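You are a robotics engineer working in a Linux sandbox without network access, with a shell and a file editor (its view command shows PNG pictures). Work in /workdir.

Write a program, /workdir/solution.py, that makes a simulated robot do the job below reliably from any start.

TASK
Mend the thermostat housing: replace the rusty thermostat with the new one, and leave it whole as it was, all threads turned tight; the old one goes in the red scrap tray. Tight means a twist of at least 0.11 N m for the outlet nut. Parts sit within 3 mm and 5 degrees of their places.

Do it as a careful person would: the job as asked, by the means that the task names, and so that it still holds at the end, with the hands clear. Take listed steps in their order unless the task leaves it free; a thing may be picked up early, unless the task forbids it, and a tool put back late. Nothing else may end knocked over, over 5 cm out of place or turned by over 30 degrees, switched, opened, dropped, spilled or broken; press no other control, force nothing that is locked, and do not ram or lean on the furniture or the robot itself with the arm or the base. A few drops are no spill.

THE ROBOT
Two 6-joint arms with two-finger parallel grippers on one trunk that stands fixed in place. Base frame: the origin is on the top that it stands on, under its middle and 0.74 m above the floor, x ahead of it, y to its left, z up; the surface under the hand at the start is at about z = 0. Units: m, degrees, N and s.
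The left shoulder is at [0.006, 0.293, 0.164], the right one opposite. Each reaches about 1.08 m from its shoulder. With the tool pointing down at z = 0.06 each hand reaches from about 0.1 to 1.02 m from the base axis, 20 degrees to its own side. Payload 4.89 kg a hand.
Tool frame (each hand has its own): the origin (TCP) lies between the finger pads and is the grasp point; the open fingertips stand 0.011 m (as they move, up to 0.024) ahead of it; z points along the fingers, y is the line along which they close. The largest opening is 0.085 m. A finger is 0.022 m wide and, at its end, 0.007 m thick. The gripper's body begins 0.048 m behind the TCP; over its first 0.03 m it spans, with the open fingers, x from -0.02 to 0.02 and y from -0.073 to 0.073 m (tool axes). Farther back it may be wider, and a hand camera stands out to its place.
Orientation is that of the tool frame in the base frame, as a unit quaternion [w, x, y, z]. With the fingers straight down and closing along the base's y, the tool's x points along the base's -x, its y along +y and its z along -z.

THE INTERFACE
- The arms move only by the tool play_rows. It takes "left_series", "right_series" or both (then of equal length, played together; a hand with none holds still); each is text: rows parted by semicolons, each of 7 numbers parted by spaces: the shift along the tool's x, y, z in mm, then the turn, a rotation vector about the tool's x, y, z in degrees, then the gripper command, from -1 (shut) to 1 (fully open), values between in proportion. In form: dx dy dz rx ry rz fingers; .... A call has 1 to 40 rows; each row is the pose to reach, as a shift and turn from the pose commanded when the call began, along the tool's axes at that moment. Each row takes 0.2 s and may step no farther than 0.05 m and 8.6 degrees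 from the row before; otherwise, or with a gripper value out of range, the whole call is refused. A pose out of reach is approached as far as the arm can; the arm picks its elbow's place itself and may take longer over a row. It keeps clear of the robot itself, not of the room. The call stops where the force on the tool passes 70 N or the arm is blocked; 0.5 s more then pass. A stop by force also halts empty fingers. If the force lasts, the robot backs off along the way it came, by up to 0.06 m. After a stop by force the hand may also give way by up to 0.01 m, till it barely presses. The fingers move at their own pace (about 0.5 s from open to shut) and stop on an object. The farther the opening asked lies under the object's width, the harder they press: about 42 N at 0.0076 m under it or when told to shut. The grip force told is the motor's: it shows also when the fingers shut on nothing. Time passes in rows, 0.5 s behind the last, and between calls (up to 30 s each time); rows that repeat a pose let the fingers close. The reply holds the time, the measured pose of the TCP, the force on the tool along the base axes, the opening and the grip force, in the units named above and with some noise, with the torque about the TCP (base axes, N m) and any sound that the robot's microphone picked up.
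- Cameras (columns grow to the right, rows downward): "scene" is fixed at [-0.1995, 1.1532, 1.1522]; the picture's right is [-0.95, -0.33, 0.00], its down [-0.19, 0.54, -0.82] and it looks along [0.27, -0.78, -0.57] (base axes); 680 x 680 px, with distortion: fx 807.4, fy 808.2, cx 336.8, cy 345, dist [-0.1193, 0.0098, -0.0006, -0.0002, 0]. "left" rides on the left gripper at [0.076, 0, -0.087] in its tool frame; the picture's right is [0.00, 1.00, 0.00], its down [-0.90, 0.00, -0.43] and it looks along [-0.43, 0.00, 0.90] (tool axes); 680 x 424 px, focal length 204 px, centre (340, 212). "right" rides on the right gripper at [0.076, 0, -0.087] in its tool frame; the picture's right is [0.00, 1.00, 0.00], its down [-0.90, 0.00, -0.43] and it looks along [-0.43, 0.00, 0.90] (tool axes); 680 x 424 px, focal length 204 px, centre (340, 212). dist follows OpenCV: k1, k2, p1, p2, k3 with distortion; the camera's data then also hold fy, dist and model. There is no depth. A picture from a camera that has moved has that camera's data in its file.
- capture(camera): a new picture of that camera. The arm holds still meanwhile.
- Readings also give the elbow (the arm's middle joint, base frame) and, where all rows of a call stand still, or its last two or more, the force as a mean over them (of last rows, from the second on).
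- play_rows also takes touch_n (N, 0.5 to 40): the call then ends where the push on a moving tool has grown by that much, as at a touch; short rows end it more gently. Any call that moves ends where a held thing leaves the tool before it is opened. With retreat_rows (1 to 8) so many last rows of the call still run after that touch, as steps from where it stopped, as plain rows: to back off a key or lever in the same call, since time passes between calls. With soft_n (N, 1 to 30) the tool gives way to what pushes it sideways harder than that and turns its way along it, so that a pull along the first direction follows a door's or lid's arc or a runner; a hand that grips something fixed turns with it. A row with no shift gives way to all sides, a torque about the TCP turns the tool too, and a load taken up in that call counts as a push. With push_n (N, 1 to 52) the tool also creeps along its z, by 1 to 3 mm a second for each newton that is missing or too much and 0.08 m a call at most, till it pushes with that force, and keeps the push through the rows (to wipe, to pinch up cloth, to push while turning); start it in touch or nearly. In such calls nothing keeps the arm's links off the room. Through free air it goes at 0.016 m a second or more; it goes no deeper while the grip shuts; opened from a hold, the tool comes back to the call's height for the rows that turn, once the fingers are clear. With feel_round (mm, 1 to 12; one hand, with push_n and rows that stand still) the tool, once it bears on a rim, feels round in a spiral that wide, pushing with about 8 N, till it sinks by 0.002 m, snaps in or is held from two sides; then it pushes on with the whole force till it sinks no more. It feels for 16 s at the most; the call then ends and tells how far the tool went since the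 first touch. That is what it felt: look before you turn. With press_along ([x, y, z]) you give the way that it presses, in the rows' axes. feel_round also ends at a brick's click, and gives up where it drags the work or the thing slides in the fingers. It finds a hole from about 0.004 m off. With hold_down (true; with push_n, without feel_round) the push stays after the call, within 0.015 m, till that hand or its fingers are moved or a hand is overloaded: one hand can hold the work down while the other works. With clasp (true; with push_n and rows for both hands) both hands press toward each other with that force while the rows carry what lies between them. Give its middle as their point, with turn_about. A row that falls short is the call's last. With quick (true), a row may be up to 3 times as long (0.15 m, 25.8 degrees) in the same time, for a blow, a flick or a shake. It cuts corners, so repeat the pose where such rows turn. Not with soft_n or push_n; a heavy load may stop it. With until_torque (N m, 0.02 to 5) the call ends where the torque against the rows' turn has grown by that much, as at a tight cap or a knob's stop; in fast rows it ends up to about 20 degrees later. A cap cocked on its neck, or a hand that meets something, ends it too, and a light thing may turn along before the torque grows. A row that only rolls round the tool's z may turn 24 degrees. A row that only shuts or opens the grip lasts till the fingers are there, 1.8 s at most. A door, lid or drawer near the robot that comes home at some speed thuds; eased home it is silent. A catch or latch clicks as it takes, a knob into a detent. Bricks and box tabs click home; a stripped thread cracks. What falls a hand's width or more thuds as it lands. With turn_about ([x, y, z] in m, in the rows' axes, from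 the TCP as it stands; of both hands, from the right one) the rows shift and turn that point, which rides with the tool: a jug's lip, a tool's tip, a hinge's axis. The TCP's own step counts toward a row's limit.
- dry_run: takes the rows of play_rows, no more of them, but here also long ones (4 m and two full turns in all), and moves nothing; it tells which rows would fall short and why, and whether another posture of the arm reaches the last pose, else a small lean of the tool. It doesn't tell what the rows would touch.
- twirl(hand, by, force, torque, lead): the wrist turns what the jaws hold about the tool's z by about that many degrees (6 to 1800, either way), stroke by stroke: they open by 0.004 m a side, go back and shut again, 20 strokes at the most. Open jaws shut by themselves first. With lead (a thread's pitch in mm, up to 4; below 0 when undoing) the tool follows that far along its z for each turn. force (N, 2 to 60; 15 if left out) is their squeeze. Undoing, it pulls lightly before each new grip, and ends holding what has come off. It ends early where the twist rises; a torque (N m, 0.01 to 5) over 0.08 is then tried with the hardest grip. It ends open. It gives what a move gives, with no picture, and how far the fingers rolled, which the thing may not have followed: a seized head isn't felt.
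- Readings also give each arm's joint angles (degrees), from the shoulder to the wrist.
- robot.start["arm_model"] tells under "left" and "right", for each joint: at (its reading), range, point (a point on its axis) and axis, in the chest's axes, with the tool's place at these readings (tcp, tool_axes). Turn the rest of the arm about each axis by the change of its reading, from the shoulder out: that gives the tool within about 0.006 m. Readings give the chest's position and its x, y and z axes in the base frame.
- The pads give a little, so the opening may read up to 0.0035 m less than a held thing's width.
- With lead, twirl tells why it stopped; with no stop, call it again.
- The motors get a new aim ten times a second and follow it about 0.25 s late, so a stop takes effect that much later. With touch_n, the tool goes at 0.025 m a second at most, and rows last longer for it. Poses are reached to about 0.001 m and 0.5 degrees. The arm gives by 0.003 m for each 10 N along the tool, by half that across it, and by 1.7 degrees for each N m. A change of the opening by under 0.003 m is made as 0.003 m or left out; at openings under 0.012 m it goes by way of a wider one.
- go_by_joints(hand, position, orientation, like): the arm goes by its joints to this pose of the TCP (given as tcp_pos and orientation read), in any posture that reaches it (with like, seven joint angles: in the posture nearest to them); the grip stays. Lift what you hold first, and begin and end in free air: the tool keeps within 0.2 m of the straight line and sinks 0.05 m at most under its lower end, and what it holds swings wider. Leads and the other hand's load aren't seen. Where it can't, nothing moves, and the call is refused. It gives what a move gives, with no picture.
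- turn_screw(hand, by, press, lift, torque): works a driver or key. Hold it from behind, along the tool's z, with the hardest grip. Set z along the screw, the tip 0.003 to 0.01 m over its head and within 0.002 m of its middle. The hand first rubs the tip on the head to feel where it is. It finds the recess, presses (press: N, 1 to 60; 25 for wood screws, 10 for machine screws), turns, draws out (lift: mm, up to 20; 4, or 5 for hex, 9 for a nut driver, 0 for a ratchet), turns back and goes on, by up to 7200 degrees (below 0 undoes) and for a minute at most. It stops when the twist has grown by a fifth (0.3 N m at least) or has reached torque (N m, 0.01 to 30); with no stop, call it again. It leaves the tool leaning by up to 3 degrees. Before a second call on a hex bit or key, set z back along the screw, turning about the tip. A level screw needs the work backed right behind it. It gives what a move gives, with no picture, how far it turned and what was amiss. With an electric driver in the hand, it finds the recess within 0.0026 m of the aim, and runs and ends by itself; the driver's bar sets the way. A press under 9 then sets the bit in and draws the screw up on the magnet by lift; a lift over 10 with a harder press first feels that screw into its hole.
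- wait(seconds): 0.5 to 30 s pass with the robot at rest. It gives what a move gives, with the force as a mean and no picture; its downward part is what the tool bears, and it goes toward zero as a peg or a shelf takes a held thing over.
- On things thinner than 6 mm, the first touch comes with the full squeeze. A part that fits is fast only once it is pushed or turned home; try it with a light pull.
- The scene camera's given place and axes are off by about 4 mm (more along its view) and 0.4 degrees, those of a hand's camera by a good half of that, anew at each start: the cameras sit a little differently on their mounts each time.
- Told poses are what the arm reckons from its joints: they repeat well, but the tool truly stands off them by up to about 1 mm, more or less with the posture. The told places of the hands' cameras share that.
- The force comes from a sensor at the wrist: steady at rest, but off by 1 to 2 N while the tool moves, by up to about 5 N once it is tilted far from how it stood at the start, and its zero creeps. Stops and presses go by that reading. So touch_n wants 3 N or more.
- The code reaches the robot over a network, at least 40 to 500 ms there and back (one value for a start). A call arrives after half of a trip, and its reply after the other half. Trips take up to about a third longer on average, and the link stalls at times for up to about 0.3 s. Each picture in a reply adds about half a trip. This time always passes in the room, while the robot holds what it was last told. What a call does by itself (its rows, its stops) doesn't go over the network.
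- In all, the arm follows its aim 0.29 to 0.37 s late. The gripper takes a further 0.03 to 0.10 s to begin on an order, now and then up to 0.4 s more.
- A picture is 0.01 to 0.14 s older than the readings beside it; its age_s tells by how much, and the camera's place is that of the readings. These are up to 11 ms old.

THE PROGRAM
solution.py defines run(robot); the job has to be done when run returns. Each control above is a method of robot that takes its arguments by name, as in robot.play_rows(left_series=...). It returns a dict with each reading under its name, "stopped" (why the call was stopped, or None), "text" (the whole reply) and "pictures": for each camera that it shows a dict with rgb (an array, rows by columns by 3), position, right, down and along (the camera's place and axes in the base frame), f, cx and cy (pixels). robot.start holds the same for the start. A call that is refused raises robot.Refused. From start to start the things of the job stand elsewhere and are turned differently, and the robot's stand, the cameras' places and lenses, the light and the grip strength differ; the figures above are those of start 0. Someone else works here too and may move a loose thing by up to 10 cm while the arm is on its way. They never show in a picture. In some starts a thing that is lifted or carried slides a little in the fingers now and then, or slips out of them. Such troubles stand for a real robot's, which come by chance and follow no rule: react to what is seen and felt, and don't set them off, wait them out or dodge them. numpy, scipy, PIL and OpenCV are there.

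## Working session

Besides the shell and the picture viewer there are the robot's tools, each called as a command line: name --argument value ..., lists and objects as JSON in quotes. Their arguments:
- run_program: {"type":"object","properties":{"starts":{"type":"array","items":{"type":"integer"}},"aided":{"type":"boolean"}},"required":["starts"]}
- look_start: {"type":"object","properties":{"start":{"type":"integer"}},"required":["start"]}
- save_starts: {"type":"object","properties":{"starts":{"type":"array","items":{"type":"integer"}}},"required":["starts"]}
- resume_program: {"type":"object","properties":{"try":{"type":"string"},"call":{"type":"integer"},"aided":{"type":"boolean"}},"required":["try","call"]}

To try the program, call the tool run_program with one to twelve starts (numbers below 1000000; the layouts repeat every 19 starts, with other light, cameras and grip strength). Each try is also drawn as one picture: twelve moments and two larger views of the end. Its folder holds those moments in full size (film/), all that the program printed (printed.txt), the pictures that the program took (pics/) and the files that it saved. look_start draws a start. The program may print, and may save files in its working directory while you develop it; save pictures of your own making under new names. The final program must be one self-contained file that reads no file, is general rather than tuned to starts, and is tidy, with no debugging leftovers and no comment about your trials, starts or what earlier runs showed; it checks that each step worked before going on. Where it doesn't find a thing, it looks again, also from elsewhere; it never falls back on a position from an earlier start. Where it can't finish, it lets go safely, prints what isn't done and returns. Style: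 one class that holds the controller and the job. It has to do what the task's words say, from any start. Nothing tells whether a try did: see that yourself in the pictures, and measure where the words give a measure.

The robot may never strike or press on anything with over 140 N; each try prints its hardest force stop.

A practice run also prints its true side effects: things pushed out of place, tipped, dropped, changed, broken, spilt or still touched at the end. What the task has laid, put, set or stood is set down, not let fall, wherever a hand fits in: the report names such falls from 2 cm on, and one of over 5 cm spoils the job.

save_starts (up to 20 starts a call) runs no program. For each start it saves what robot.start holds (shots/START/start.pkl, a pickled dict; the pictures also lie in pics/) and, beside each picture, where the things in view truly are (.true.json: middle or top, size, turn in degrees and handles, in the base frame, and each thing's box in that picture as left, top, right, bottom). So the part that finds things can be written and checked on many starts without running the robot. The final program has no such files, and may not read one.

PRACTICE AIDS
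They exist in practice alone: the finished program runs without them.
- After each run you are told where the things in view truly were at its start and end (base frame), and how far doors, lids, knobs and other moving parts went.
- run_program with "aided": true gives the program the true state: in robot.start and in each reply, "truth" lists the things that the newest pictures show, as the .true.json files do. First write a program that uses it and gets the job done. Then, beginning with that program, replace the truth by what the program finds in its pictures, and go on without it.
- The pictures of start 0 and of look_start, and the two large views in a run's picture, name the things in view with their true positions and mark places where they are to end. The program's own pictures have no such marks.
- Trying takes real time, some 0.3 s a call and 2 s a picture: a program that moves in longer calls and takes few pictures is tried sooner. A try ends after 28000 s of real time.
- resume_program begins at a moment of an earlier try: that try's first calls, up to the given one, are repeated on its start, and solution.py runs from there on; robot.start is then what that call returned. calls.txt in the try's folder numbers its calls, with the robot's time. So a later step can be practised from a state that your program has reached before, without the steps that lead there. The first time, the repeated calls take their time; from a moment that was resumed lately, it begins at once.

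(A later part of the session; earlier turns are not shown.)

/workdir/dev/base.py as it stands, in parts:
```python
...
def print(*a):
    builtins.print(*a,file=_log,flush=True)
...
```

run_program --starts '[0,3,4,5,7,8,9,10,14,15,16,17]' --aided true

```text
start 0: the program ran to its end; ended at 1031 s after 376 calls; force stops 0; side effects: none; picture: runs/011_start0/film.png
truly, at the start (base frame, m): new thermostat middle [0.447, -0.027, 0.026], turned -93.0 degrees; outlet gasket middle [0.335, -0.03, 0.077], turned -90.0 degrees; water outlet middle [0.346, -0.03, 0.109], turned -90.0 degrees; outlet nut middle [0.386, -0.03, 0.086], turned -90.0 degrees; outlet nut middle [0.306, 0.023, 0.086], turned -90.0 degrees; outlet nut middle [0.306, -0.083, 0.086], turned -90.0 degrees; leaflet middle [0.613, -0.059, 0.133], turned -90.0 degrees; thermostat stand middle [0.28, 0.22, 0.017], turned -90.0 degrees
truly, at the end (base frame, m): outlet gasket middle [0.335, -0.031, 0.076], turned -90.0 degrees; water outlet middle [0.346, -0.031, 0.109], turned -90.0 degrees; outlet nut middle [0.386, -0.03, 0.086], turned -79.0 degrees; outlet nut middle [0.306, 0.023, 0.086], turned -83.0 degrees; outlet nut middle [0.306, -0.083, 0.086], turned -74.0 degrees; rusty thermostat middle [0.147, -0.08, 0.03], turned -90.0 degrees; red scrap tray top [0.147, -0.08, 0.004], turned 108.0 degrees; red scrap tray middle [0.147, -0.08, 0.014], turned 108.0 degrees; leaflet middle [0.613, -0.059, 0.133], turned -90.0 degrees; thermostat stand middle [0.28, 0.22, 0.017], turned -90.0 degrees
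loose False

start 3: the program ran to its end; ended at 628 s after 258 calls; force stops 1, the hardest at 109 N; side effects: none; picture: runs/011_start3/film.png
truly, at the start (base frame, m): new thermostat middle [0.164, -0.017, 0.026], turned -48.0 degrees; outlet gasket middle [0.285, -0.03, 0.077], turned -90.0 degrees; water outlet middle [0.296, -0.03, 0.109], turned -90.0 degrees; outlet nut middle [0.336, -0.03, 0.086], turned -90.0 degrees; outlet nut middle [0.256, 0.023, 0.086], turned -90.0 degrees; outlet nut middle [0.256, -0.083, 0.086], turned -90.0 degrees; rusty thermostat middle [0.28, -0.03, 0.063], turned -90.0 degrees; red scrap tray top [0.234, -0.282, 0.004], turned -82.0 degrees; leaflet middle [0.487, -0.096, 0.133], turned -90.0 degrees; red scrap tray middle [0.234, -0.282, 0.014], turned -82.0 degrees
truly, at the end (base frame, m): new thermostat middle [0.28, -0.03, 0.063], turned -90.0 degrees; outlet gasket middle [0.285, -0.03, 0.077], turned -90.0 degrees; water outlet middle [0.296, -0.03, 0.109], turned -90.0 degrees; outlet nut middle [0.279, 0.112, 0.006], turned -100.0 degrees; outlet nut middle [0.256, 0.023, 0.086], turned -77.0 degrees; outlet nut middle [0.33, 0.11, 0.006], turned -150.0 degrees; rusty thermostat middle [0.234, -0.282, 0.03], turned -90.0 degrees; red scrap tray top [0.234, -0.282, 0.004], turned -82.0 degrees; thermostat stand middle [0.23, 0.22, 0.017], turned -90.0 degrees; leaflet middle [0.487, -0.096, 0.133], turned -90.0 degrees
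loose False
lost outlet nut

start 4: the program ran to its end; ended at 1026 s after 374 calls; force stops 0; side effects: none; picture: runs/011_start4/film.png
truly, at the start (base frame, m): new thermostat middle [0.272, 0.281, 0.026], turned 27.0 degrees; outlet gasket middle [0.235, 0.07, 0.077], turned -90.0 degrees; water outlet middle [0.246, 0.07, 0.109], turned -90.0 degrees; outlet nut middle [0.286, 0.07, 0.086], turned -90.0 degrees; outlet nut middle [0.206, 0.123, 0.086], turned -90.0 degrees; outlet nut middle [0.206, 0.017, 0.086], turned -90.0 degrees; red scrap tray top [0.198, -0.184, 0.004], turned -101.0 degrees; leaflet middle [0.459, 0.148, 0.133], turned -82.0 degrees
truly, at the end (base frame, m): outlet gasket middle [0.235, 0.07, 0.076], turned -90.0 degrees; water outlet middle [0.246, 0.07, 0.109], turned -90.0 degrees; outlet nut middle [0.286, 0.07, 0.086], turned -75.0 degrees; outlet nut middle [0.206, 0.123, 0.086], turned -21.0 degrees; outlet nut middle [0.206, 0.017, 0.086], turned -70.0 degrees; rusty thermostat middle [0.199, -0.184, 0.03], turned -90.0 degrees; red scrap tray top [0.198, -0.184, 0.004], turned -101.0 degrees; leaflet middle [0.496, 0.153, 0.133], turned -82.0 degrees; thermostat stand middle [0.18, 0.32, 0.017], turned -90.0 degrees; red scrap tray middle [0.198, -0.184, 0.014], turned -101.0 degrees
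loose False

start 5: the program ran to its end; ended at 862 s after 371 calls; force stops 0; side effects: none; picture: runs/011_start5/film.png
truly, at the start (base frame, m): new thermostat middle [0.199, 0.055, 0.026], turned -74.0 degrees; outlet gasket middle [0.335, 0.07, 0.077], turned -90.0 degrees; water outlet middle [0.346, 0.07, 0.109], turned -90.0 degrees; outlet nut middle [0.386, 0.07, 0.086], turned -90.0 degrees; outlet nut middle [0.306, 0.123, 0.086], turned -90.0 degrees; outlet nut middle [0.306, 0.017, 0.086], turned -90.0 degrees; red scrap tray top [0.381, -0.221, 0.004], turned -76.0 degrees; leaflet middle [0.558, 0.128, 0.133], turned -103.0 degrees; red scrap tray middle [0.381, -0.221, 0.014], turned -76.0 degrees
truly, at the end (base frame, m): outlet gasket middle [0.335, 0.07, 0.076], turned -90.0 degrees; water outlet middle [0.345, 0.07, 0.109], turned -90.0 degrees; outlet nut middle [0.386, 0.07, 0.086], turned -79.0 degrees; outlet nut middle [0.306, 0.123, 0.086], turned -83.0 degrees; outlet nut middle [0.306, 0.017, 0.086], turned -73.0 degrees; rusty thermostat middle [0.382, -0.221, 0.03], turned -90.0 degrees; red scrap tray top [0.381, -0.221, 0.004], turned -76.0 degrees; leaflet middle [0.558, 0.128, 0.133], turned -103.0 degrees; thermostat stand middle [0.28, 0.32, 0.017], turned -90.0 degrees; red scrap tray middle [0.381, -0.221, 0.014], turned -76.0 degrees
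loose False

start 7: the program crashed; ended at 5 s after 3 calls; force stops 0; side effects: none; picture: runs/011_start7/film.png
truly, at the start (base frame, m): new thermostat middle [0.382, 0.218, 0.026], turned -111.0 degrees; outlet gasket middle [0.335, -0.03, 0.077], turned -90.0 degrees; water outlet middle [0.346, -0.03, 0.109], turned -90.0 degrees; outlet nut middle [0.386, -0.03, 0.086], turned -90.0 degrees; outlet nut middle [0.306, 0.023, 0.086], turned -90.0 degrees; outlet nut middle [0.306, -0.083, 0.086], turned -90.0 degrees; rusty thermostat middle [0.33, -0.03, 0.063], turned -90.0 degrees; red scrap tray top [0.31, -0.337, 0.004], turned -73.0 degrees; leaflet middle [0.531, -0.004, 0.133], turned -89.0 degrees; thermostat stand middle [0.28, 0.22, 0.017], turned -90.0 degrees; red scrap tray middle [0.31, -0.337, 0.014], turned -73.0 degrees
truly, at the end (base frame, m): new thermostat middle [0.382, 0.218, 0.026], turned -111.0 degrees; outlet gasket middle [0.335, -0.03, 0.077], turned -90.0 degrees; water outlet middle [0.346, -0.03, 0.109], turned -90.0 degrees; outlet nut middle [0.386, -0.03, 0.086], turned -90.0 degrees; outlet nut middle [0.306, 0.023, 0.086], turned -90.0 degrees; outlet nut middle [0.306, -0.083, 0.086], turned -90.0 degrees; red scrap tray top [0.31, -0.337, 0.004], turned -73.0 degrees; leaflet middle [0.531, -0.004, 0.133], turned -89.0 degrees; thermostat stand middle [0.28, 0.22, 0.017], turned -90.0 degrees
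Traceback (most recent call last):
  File "solution.py", line 82, in run
    try: job(b,robot,h)
         ~~~^^^^^^^^^^^
  File "solution.py", line 131, in job
    gs=spot(0.08); os_=spot(0.08); ns=[spot(0.04) for i in range(3)]
                       ~~~~^^^^^^
  File "solution.py", line 129, in spot
    G=G[(d>rad)&(rr>0.3)&(rr<0.8)]; g=G[np.argmin(np.linalg.norm(G-H[:2],axis=1))]
                                        ~~~~~~~~~^^^^^^^^^^^^^^^^^^^^^^^^^^^^^^^^
ValueError: attempt to get argmin of an empty sequence

start 8: the program ran to its end; ended at 761 s after 319 calls; force stops 1, the hardest at 86 N; side effects: none; picture: runs/011_start8/film.png
truly, at the start (base frame, m): new thermostat middle [0.223, 0.143, 0.026], turned 82.0 degrees; outlet gasket middle [0.335, 0.07, 0.077], turned -90.0 degrees; water outlet middle [0.346, 0.07, 0.109], turned -90.0 degrees; outlet nut middle [0.386, 0.07, 0.086], turned -90.0 degrees; outlet nut middle [0.306, 0.123, 0.086], turned -90.0 degrees; outlet nut middle [0.306, 0.017, 0.086], turned -90.0 degrees; red scrap tray top [0.32, -0.21, 0.004], turned -118.0 degrees; leaflet middle [0.558, 0.04, 0.133], turned -96.0 degrees; red scrap tray middle [0.32, -0.21, 0.014], turned -118.0 degrees
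truly, at the end (base frame, m): outlet gasket middle [0.336, 0.07, 0.077], turned -90.0 degrees; water outlet middle [0.346, 0.069, 0.109], turned -90.0 degrees; outlet nut middle [0.386, 0.07, 0.086], turned -72.0 degrees; outlet nut middle [0.306, 0.123, 0.086], turned -77.0 degrees; outlet nut middle [0.33, 0.211, 0.006], turned -150.0 degrees; rusty thermostat middle [0.32, -0.21, 0.03], turned -90.0 degrees; red scrap tray top [0.32, -0.21, 0.004], turned -118.0 degrees; thermostat stand middle [0.28, 0.32, 0.017], turned -90.0 degrees; leaflet middle [0.558, 0.04, 0.133], turned -96.0 degrees
loose False
lost outlet nut

start 9: the program ran to its end; ended at 930 s after 375 calls; force stops 0; side effects: none; picture: runs/011_start9/film.png
truly, at the start (base frame, m): new thermostat middle [0.159, 0.111, 0.026], turned -55.0 degrees; outlet gasket middle [0.335, 0.02, 0.077], turned -90.0 degrees; water outlet middle [0.346, 0.02, 0.109], turned -90.0 degrees; outlet nut middle [0.386, 0.02, 0.086], turned -90.0 degrees; outlet nut middle [0.306, 0.073, 0.086], turned -90.0 degrees; outlet nut middle [0.306, -0.033, 0.086], turned -90.0 degrees; red scrap tray top [0.204, -0.12, 0.004], turned -90.0 degrees; leaflet middle [0.577, -0.045, 0.133], turned -77.0 degrees
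truly, at the end (base frame, m): outlet gasket middle [0.335, 0.02, 0.077], turned -90.0 degrees; water outlet middle [0.345, 0.02, 0.109], turned -90.0 degrees; outlet nut middle [0.386, 0.02, 0.086], turned -71.0 degrees; outlet nut middle [0.306, 0.073, 0.086], turned -75.0 degrees; outlet nut middle [0.306, -0.033, 0.086], turned -66.0 degrees; rusty thermostat middle [0.204, -0.12, 0.03], turned -90.0 degrees; red scrap tray top [0.204, -0.12, 0.004], turned -90.0 degrees; red scrap tray middle [0.204, -0.12, 0.014], turned -90.0 degrees; leaflet middle [0.577, -0.045, 0.133], turned -77.0 degrees; thermostat stand middle [0.28, 0.27, 0.017], turned -90.0 degrees
loose False

start 10: the program ran to its end; ended at 871 s after 378 calls; force stops 0; side effects: none; picture: runs/011_start10/film.png
truly, at the start (base frame, m): new thermostat middle [0.296, 0.202, 0.026], turned 2.0 degrees; outlet gasket middle [0.335, 0.07, 0.077], turned -90.0 degrees; water outlet middle [0.346, 0.07, 0.109], turned -90.0 degrees; outlet nut middle [0.386, 0.07, 0.086], turned -90.0 degrees; outlet nut middle [0.306, 0.123, 0.086], turned -90.0 degrees; outlet nut middle [0.306, 0.017, 0.086], turned -90.0 degrees; red scrap tray top [0.234, -0.123, 0.004], turned -62.0 degrees; leaflet middle [0.58, 0.084, 0.133], turned -96.0 degrees
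truly, at the end (base frame, m): outlet gasket middle [0.335, 0.07, 0.077], turned -90.0 degrees; water outlet middle [0.345, 0.07, 0.109], turned -90.0 degrees; outlet nut middle [0.386, 0.07, 0.086], turned -73.0 degrees; outlet nut middle [0.306, 0.123, 0.086], turned -77.0 degrees; outlet nut middle [0.306, 0.017, 0.086], turned -68.0 degrees; rusty thermostat middle [0.234, -0.123, 0.03], turned -90.0 degrees; red scrap tray top [0.234, -0.123, 0.004], turned -62.0 degrees; leaflet middle [0.58, 0.084, 0.133], turned -96.0 degrees; red scrap tray middle [0.234, -0.123, 0.014], turned -62.0 degrees; thermostat stand middle [0.28, 0.32, 0.017], turned -90.0 degrees
loose False

start 14: the program ran to its end; ended at 801 s after 316 calls; force stops 2, the hardest at 116 N; side effects: none; picture: runs/011_start14/film.png
truly, at the start (base frame, m): new thermostat middle [0.169, 0.004, 0.026], turned 36.0 degrees; outlet gasket middle [0.335, 0.07, 0.077], turned -90.0 degrees; water outlet middle [0.346, 0.07, 0.109], turned -90.0 degrees; outlet nut middle [0.386, 0.07, 0.086], turned -90.0 degrees; outlet nut middle [0.306, 0.123, 0.086], turned -90.0 degrees; outlet nut middle [0.306, 0.017, 0.086], turned -90.0 degrees; red scrap tray top [0.22, -0.157, 0.004], turned -70.0 degrees; leaflet middle [0.542, 0.165, 0.133], turned -86.0 degrees; thermostat stand middle [0.28, 0.32, 0.017], turned -90.0 degrees
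truly, at the end (base frame, m): outlet gasket middle [0.335, 0.07, 0.077], turned -90.0 degrees; water outlet middle [0.346, 0.069, 0.109], turned -90.0 degrees; outlet nut middle [0.386, 0.07, 0.086], turned -74.0 degrees; outlet nut middle [0.306, 0.123, 0.086], turned -78.0 degrees; outlet nut middle [0.33, 0.21, 0.006], turned -149.0 degrees; rusty thermostat middle [0.221, -0.157, 0.03], turned -90.0 degrees; red scrap tray top [0.22, -0.157, 0.004], turned -70.0 degrees; thermostat stand middle [0.28, 0.32, 0.017], turned -90.0 degrees; leaflet middle [0.542, 0.165, 0.133], turned -86.0 degrees
loose False
lost outlet nut

start 15: the program ran to its end; ended at 319 s after 94 calls; force stops 0; side effects: none; picture: runs/011_start15/film.png
truly, at the start (base frame, m): new thermostat middle [0.347, 0.136, 0.026], turned 154.0 degrees; outlet gasket middle [0.285, 0.02, 0.077], turned -90.0 degrees; water outlet middle [0.296, 0.02, 0.109], turned -90.0 degrees; outlet nut middle [0.336, 0.02, 0.086], turned -90.0 degrees; outlet nut middle [0.256, 0.073, 0.086], turned -90.0 degrees; outlet nut middle [0.256, -0.033, 0.086], turned -90.0 degrees; rusty thermostat middle [0.28, 0.02, 0.063], turned -90.0 degrees; red scrap tray top [0.127, -0.114, 0.004], turned -109.0 degrees; leaflet middle [0.523, -0.001, 0.133], turned -94.0 degrees; thermostat stand middle [0.23, 0.27, 0.017], turned -90.0 degrees
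truly, at the end (base frame, m): new thermostat middle [0.347, 0.136, 0.026], turned 154.0 degrees; outlet gasket middle [0.285, 0.02, 0.077], turned -90.0 degrees; water outlet middle [0.296, 0.02, 0.109], turned -90.0 degrees; outlet nut middle [0.16, 0.07, 0.006], turned -90.0 degrees; outlet nut middle [0.16, 0.02, 0.006], turned -31.0 degrees; outlet nut middle [0.183, 0.093, 0.006], turned 116.0 degrees; red scrap tray top [0.127, -0.114, 0.004], turned -109.0 degrees; thermostat stand middle [0.23, 0.27, 0.017], turned -90.0 degrees; red scrap tray middle [0.127, -0.114, 0.014], turned -109.0 degrees; leaflet middle [0.523, -0.001, 0.133], turned -94.0 degrees
lost outlet nut

start 16: the program ran to its end; ended at 878 s after 379 calls; force stops 0; side effects: none; picture: runs/011_start16/film.png
truly, at the start (base frame, m): new thermostat middle [0.438, -0.003, 0.026], turned 60.0 degrees; outlet gasket middle [0.335, 0.07, 0.077], turned -90.0 degrees; water outlet middle [0.346, 0.07, 0.109], turned -90.0 degrees; outlet nut middle [0.386, 0.07, 0.086], turned -90.0 degrees; outlet nut middle [0.306, 0.123, 0.086], turned -90.0 degrees; outlet nut middle [0.306, 0.017, 0.086], turned -90.0 degrees; red scrap tray top [0.147, 0.045, 0.004], turned 74.0 degrees; leaflet middle [0.616, 0.019, 0.133], turned -91.0 degrees; leaflet middle [0.876, 0.15, 0.133], turned 90.0 degrees
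truly, at the end (base frame, m): outlet gasket middle [0.335, 0.069, 0.076], turned -90.0 degrees; water outlet middle [0.346, 0.069, 0.109], turned -90.0 degrees; outlet nut middle [0.386, 0.07, 0.086], turned -76.0 degrees; outlet nut middle [0.306, 0.123, 0.086], turned -81.0 degrees; outlet nut middle [0.306, 0.017, 0.086], turned -80.0 degrees; rusty thermostat middle [0.148, 0.044, 0.03], turned -90.0 degrees; red scrap tray top [0.147, 0.045, 0.004], turned 74.0 degrees; red scrap tray middle [0.147, 0.045, 0.014], turned 74.0 degrees; leaflet middle [0.616, 0.019, 0.133], turned -91.0 degrees; thermostat stand middle [0.28, 0.32, 0.017], turned -90.0 degrees
loose False

start 17: the program ran to its end; ended at 946 s after 373 calls; force stops 0; side effects: none; picture: runs/011_start17/film.png
truly, at the start (base frame, m): new thermostat middle [0.375, 0.231, 0.026], turned -36.0 degrees; outlet gasket middle [0.335, 0.07, 0.077], turned -90.0 degrees; water outlet middle [0.346, 0.07, 0.109], turned -90.0 degrees; outlet nut middle [0.386, 0.07, 0.086], turned -90.0 degrees; outlet nut middle [0.306, 0.123, 0.086], turned -90.0 degrees; outlet nut middle [0.306, 0.017, 0.086], turned -90.0 degrees; leaflet middle [0.602, 0.032, 0.133], turned -85.0 degrees
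truly, at the end (base frame, m): outlet gasket middle [0.335, 0.07, 0.077], turned -90.0 degrees; water outlet middle [0.346, 0.07, 0.109], turned -90.0 degrees; outlet nut middle [0.386, 0.07, 0.086], turned -72.0 degrees; outlet nut middle [0.306, 0.123, 0.086], turned -76.0 degrees; outlet nut middle [0.306, 0.017, 0.086], turned -66.0 degrees; rusty thermostat middle [0.149, -0.14, 0.03], turned -90.0 degrees; red scrap tray top [0.149, -0.14, 0.004], turned -123.0 degrees; leaflet middle [0.602, 0.032, 0.133], turned -85.0 degrees; thermostat stand middle [0.28, 0.32, 0.017], turned -90.0 degrees; red scrap tray middle [0.149, -0.14, 0.014], turned -123.0 degrees
loose False
```

```bash
cd /workdir; sq(){ sed 's/ J7.*[0-9] / /; s/  */ /g' | cut -c1-260; }; for s in 3 8 14 15 4; do echo == $s; grep -v exact runs/011_start$s/log.txt | grep -A1 "^ODD\|^EVENT" | grep -v "^--" | paste - - | grep -v "torque grew" | sed 's/ J7 [-0-9.]*//; s/  */ /g' | cut -c1-330; done; echo; tail -18 runs/011_start15/log.txt | head -8 | sq; echo; for s in 0 9 16 4; do echo == $s; grep "^regrip\|^tight\|^step\|nutdone" runs/011_start$s/log.txt | python3 -c "
import sys,re
o=''
for l in sys.stdin:
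    if 'nutdone' in l: print(o[-330:], re.search(r'\] (\S+)',l).group(1)); o=''; continue
    o+=' %s %s/%s/%s'%(l[0],re.search(r' e \[ *(\S+)',l).group(1),re.search(r'M \[.*?, .*?, (.*?)\]',l).group(1),re.search(r' w 0.0(\S+)',l).group(1))
"; done
```

```text
== 3
ODD t 614.3 p [0.2803 0.1098 0.0655] e [ 0.1 0.1 -0.1] F [-1.0, 1.0, 1.6] M [-0.11, -0.18, 0.02] w 0.0304 0.0 STOP	 ['stops so far: 1, the hardest at 109 N', 'stopped in row 4 (left hand): the force on the tool passed its limit at 109 N (the readings are from after the stop); the commanded pose is now the measured one']
== 8
ODD t 327.7 p [0.3299 0.21 0.0329] e [ 0.1 -0.3 -0.7] F [0.1, 0.4, 1.4] M [-0.05, -0.03, 0.02] w 0.0133 27.6 STOP	 ['stops so far: 1, the hardest at 86 N', 'stopped in row 9 (left hand): the force on the tool passed its limit at 86 N (the readings are from after the stop); the commanded pose is now the measured one']
== 14
ODD t 334.6 p [0.3299 0.21 0.0327] e [-0.1 -0.5 -0.5] F [0.0, 0.5, 1.0] M [-0.08, -0.01, -0.01] w 0.0127 31.8 STOP	 ['stops so far: 1, the hardest at 116 N', 'stopped in row 9 (left hand): the force on the tool passed its limit at 116 N (the readings are from after the stop); the commanded pose is now the measured one']
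ODD t 792.4 p [0.3289 0.2101 0.0655] e [0.5 0.3 0.3] F [-0.6, 0.1, 1.5] M [-0.02, -0.01, -0.02] w 0.03 0.1 STOP	 ['stops so far: 2, the hardest at 116 N', 'stopped in row 4 (left hand): the force on the tool passed its limit at 78 N (the readings are from after the stop); the commanded pose is now the measured one']
== 15
ODD t 312.7 p [0.1742 0.123 0.1951] e [ 4.4 0. -0.1] F [0.1, 0.0, 0.1] M [0.01, -0.01, 0.0] w 0.0 32.8 STOP	 ['heard: thud', 'stopped in row 12 (left hand): the held thing left the tool; the commanded pose is now the measured one']
== 4

pull t 307.1 p [ 0.2561 -0.0332 0.1185] e [95.3 0. -0.2] F [-0.3, 0.1, -0.6] M [-0.01, -0.04, -0.01] w 0.0149 24.9 
off t 308.3 p [ 0.2559 -0.0331 0.1302] e [95.3 0. -0.2] F [0.4, -0.1, -0.9] M [0.02, 0.05, -0.01] w 0.0149 25.2 
 held outlet nut [0.255, -0.033, 0.108] -36.0 0 rel [-0.2 0.9 22.2] w 0.0149 25.2 t 308.3
ODD t 312.7 p [0.1742 0.123 0.1951] e [ 4.4 0. -0.1] F [0.1, 0.0, 0.1] M [0.01, -0.01, 0.0] w 0.0 32.8 STOP
 ['heard: thud', 'stopped in row 12 (left hand): the held thing left the tool; the commanded pose is now the measured one']
 held outlet nut [0.183, 0.093, 0.006] 116.0 180 rel [-13.4 -37.1 35.8] w 0.0 33.3 t 314.2
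 t 317.0 p [0.1697 0.1301 0.042 ] e [-0.1 0. 0.1] F [0.1, -0.2, -0.1] M [0.04, 0.02, 0.01] w 0.0 32.7 
 after new thermostat [0.347, 0.136, 0.026] 154.0 0

== 0
01/128 t -95.6/0.01/128 r -35.6/-0.02/128 t -95.5/0.11/128 r -35.7/-0.05/128 t -41.5/-0.14/128 s -42.2/0.17/131 s -43.8/0.19/131 s -45.2/0.2/131 s -46.7/0.19/131 s -47.9/0.26/131 s -49.7/0.26/131 s -50.9/0.21/131 s -52.6/0.25/131 s -53.7/0.33/131 s -55.4/0.31/136 s -57./0.36/136 s -58.6/0.25/136 s -60.2/0.24/136 s -61.5/0.33/141 -83.0
 -30./0.03/128 r 30./-0.01/128 t -29.9/0.01/128 r 30./-0.01/128 t -29.8/0.11/131 r 30.2/0.01/131 t 24.5/-0.13/128 s 23.4/0.08/131 s 22.1/0.09/131 s 20.5/0.14/131 s 19.2/0.17/131 s 17.7/0.24/131 s 16.1/0.2/131 s 14.8/0.22/131 s 13.1/0.27/131 s 11.9/0.23/131 s 10.3/0.3/136 s 8.7/0.29/136 s 7.5/0.23/136 s 5.8/0.2/136 s 4.2/0.23/136 -79.0
 35.6/0.0/128 r 95.4/0.0/128 t 35.4/0.01/128 r 95.6/0.0/128 t 35.6/0.09/128 r 95.5/-0.03/128 t 91./-0.11/128 s 90./0.08/131 s 88.6/0.14/131 s 87.1/0.14/131 s 85.7/0.18/131 s 84.2/0.22/131 s 82.6/0.23/131 s 80.9/0.22/131 s 79.8/0.24/131 s 78.1/0.26/131 s 76.8/0.24/131 s 75.2/0.29/136 s 73.6/0.3/136 s 72.3/0.33/136 s 70.7/0.25/136 -74.0
== 9
6/0.0/131 t -95.4/0.02/131 r -35.5/-0.01/131 t -95.2/0.09/131 r -35.5/0.01/131 t -39.8/-0.08/128 s -41./0.09/131 s -42.3/0.16/131 s -43.9/0.13/131 s -45.3/0.2/131 s -47./0.24/131 s -48.2/0.21/136 s -50.1/0.16/136 s -51.2/0.2/136 s -52.7/0.25/141 s -54.5/0.18/141 s -55.8/0.19/141 s -57.2/0.14/144 s -58.8/0.17/144 s -60.3/0.18/144 -75.0
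30./0.01/128 r 30.3/0.0/128 t -29.9/0.02/128 r 30.1/-0.01/128 t -29.9/0.03/131 r 30.1/0.04/131 t 25.1/-0.06/128 s 23.9/0.13/131 s 22.6/0.11/131 s 21.1/0.14/131 s 19.6/0.16/131 s 18.1/0.17/131 s 16.6/0.18/136 s 15.2/0.24/136 s 13.7/0.17/136 s 11.9/0.2/141 s 10.6/0.17/141 s 9.1/0.17/141 s 7.6/0.15/141 s 5.8/0.16/144 s 4.6/0.14/144 -71.0
5.6/0.03/131 r 95.6/0.0/131 t 35.6/0.02/131 r 95.6/0.0/128 t 35.7/0.08/131 r 95.5/0.01/131 t 89.8/-0.02/131 s 88.5/0.12/131 s 87.2/0.14/131 s 85.4/0.06/131 s 84.3/0.15/131 s 82.5/0.16/131 s 81.3/0.21/131 s 79.4/0.18/136 s 78.3/0.2/136 s 76.5/0.19/141 s 75.2/0.16/141 s 73.7/0.16/141 s 72.2/0.22/141 s 70.5/0.18/144 s 69.2/0.13/144 -66.0
== 16
/0.01/131 t -95.4/0.04/128 r -35.6/0.01/131 t -95.2/0.09/131 r -35.5/0.0/131 t -39.3/-0.12/128 s -40.4/0.11/131 s -41.7/0.08/131 s -43.2/0.13/131 s -44.7/0.19/131 s -46.4/0.2/131 s -47.6/0.27/131 s -49.3/0.22/131 s -50.6/0.19/131 s -52.1/0.28/131 s -53.7/0.26/136 s -55.3/0.25/136 s -56.5/0.3/136 s -58.2/0.28/141 s -59.7/0.31/141 -81.0
0.4/0.03/128 r 29.8/0.01/128 t -30.2/0.01/128 r 29.8/-0.01/128 t -29.9/0.12/131 r 29.9/-0.03/131 t 25.7/-0.15/128 s 24.7/0.08/131 s 23.4/0.13/131 s 21.8/0.14/131 s 20.4/0.13/131 s 19./0.21/131 s 17.2/0.12/131 s 16./0.2/131 s 14.6/0.24/131 s 12.9/0.21/131 s 11.4/0.22/136 s 9.9/0.35/136 s 8.4/0.22/136 s 6.9/0.21/136 s 5.5/0.22/141 -76.0
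 35.7/0.02/147 r 95.6/0.02/147 t 35.7/0.0/147 r 95.7/0.0/147 t 35.6/0.01/147 r 95.8/0.01/147 t 54.8/-0.04/147 s 54./0.12/147 s 52.4/0.18/147 s 50.9/0.12/147 s 49.5/0.17/147 s 47.8/0.1/147 s 46.4/0.13/147 s 44.9/0.11/147 s 43.3/0.11/147 s 41.7/0.1/147 s 40.3/0.11/147 s 38.7/0.08/147 s 37.2/0.06/147 s 35.7/0.06/147 s 34.2/0.02/147 -80.0
== 4
5.7/0.0/128 t -95.3/0.02/128 r -35.6/-0.01/128 t -95.2/0.08/132 r -35.6/0.07/132 t -45.5/-0.02/132 s -46.5/0.25/132 s -47.8/0.2/132 s -49.5/0.22/132 s -50.8/0.28/132 s -52.4/0.28/136 s -53.7/0.35/136 s -55.4/0.19/136 s -56.8/0.27/136 s -58.6/0.2/14 s -59.9/0.25/14 s -61.5/0.27/14 s -62.8/0.26/144 s -64.6/0.2/144 s -65.9/0.17/144 -21.0
 t -30.1/0.02/132 r 29.5/0.02/128 t -30./0.04/128 r 29.9/0.02/128 t -30.3/0.11/128 r 29.7/0.01/128 t 25.2/-0.14/128 s 24.1/0.12/132 s 22.8/0.12/132 s 21.3/0.16/132 s 20./0.18/132 s 18.3/0.22/132 s 17./0.26/132 s 15.2/0.27/132 s 14./0.24/132 s 12.3/0.35/136 s 11.2/0.29/136 s 9.5/0.31/136 s 8.1/0.18/136 s 6.5/0.26/14 s 4.9/0.25/14 -75.0
t 35.6/0.03/132 r 95.2/0.02/132 t 35.4/0.04/132 r 95.4/-0.01/132 t 35.3/0.08/132 r 95.1/0.01/132 t 89.2/-0.08/132 s 88.1/0.14/132 s 86.7/0.2/132 s 85.1/0.2/132 s 83.8/0.22/132 s 82.1/0.2/132 s 80.9/0.21/132 s 79.1/0.26/132 s 78./0.24/132 s 76.4/0.28/136 s 74.9/0.25/136 s 73.3/0.24/136 s 71.6/0.22/14 s 70.4/0.23/14 s 68.7/0.21/14 -70.0
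```

```bash
cd /workdir; python3 - <<'EOF'
import re,glob,numpy as np
for f in sorted(glob.glob('runs/011*/log.txt')+glob.glob('runs/009_start[12]/log.txt')):
    prev=None; out=[]; gf=0
    for l in open(f):
        m=re.match(r'\s+(\w+) (\w+ \w+) \[(.*?)\] (\S+) (\S+) rel \[(.*?)\] w (\S+) (\S+) t (\S+)',l)
        if not m or m.group(2)=='outlet gasket': continue
        if m.group(1)!='held': prev=None; continue
        rel=np.array(m.group(6).split(),float); gf=max(gf,float(m.group(8)))
        if prev is not None and (np.linalg.norm(rel-prev)>1.9 or float(m.group(5))>2): out.append((m.group(2),(rel-prev).round(1).tolist(),m.group(5),m.group(9)))
        prev=rel
    print(f[5:-8],gf,out)
EOF
```

```text
009_start1 22.6 [('outlet nut', [2.2, -0.7, -0.9], '1', '348.6')]
009_start2 30.1 []
011_start0 42.4 []
011_start10 29.5 [('outlet nut', [0.0, 0.0, 2.9], '0', '741.6')]
011_start14 32.4 []
011_start15 41.8 [('outlet nut', [-13.2, -38.0, 13.6], '180', '314.2')]
011_start16 36.1 [('outlet nut', [0.0, 0.1, -2.7], '0', '602.6')]
011_start17 28.4 []
011_start3 27.4 []
011_start4 34.3 [('outlet nut', [0.2, 0.0, -2.2], '0', '886.2')]
011_start5 42.5 [('rusty thermostat', [-0.3, 0.5, 3.9], '0', '357.8'), ('outlet nut', [0.0, -0.1, -2.0], '0', '446.5'), ('outlet nut', [-0.3, 0.1, -2.3], '0', '593.5'), ('outlet nut', [-1.5, 0.2, 1.4], '0', '725.5')]
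011_start7 0 []
011_start8 28.3 []
011_start9 27.3 [('outlet nut', [0.3, 0.0, -2.0], '0', '803.0')]
```

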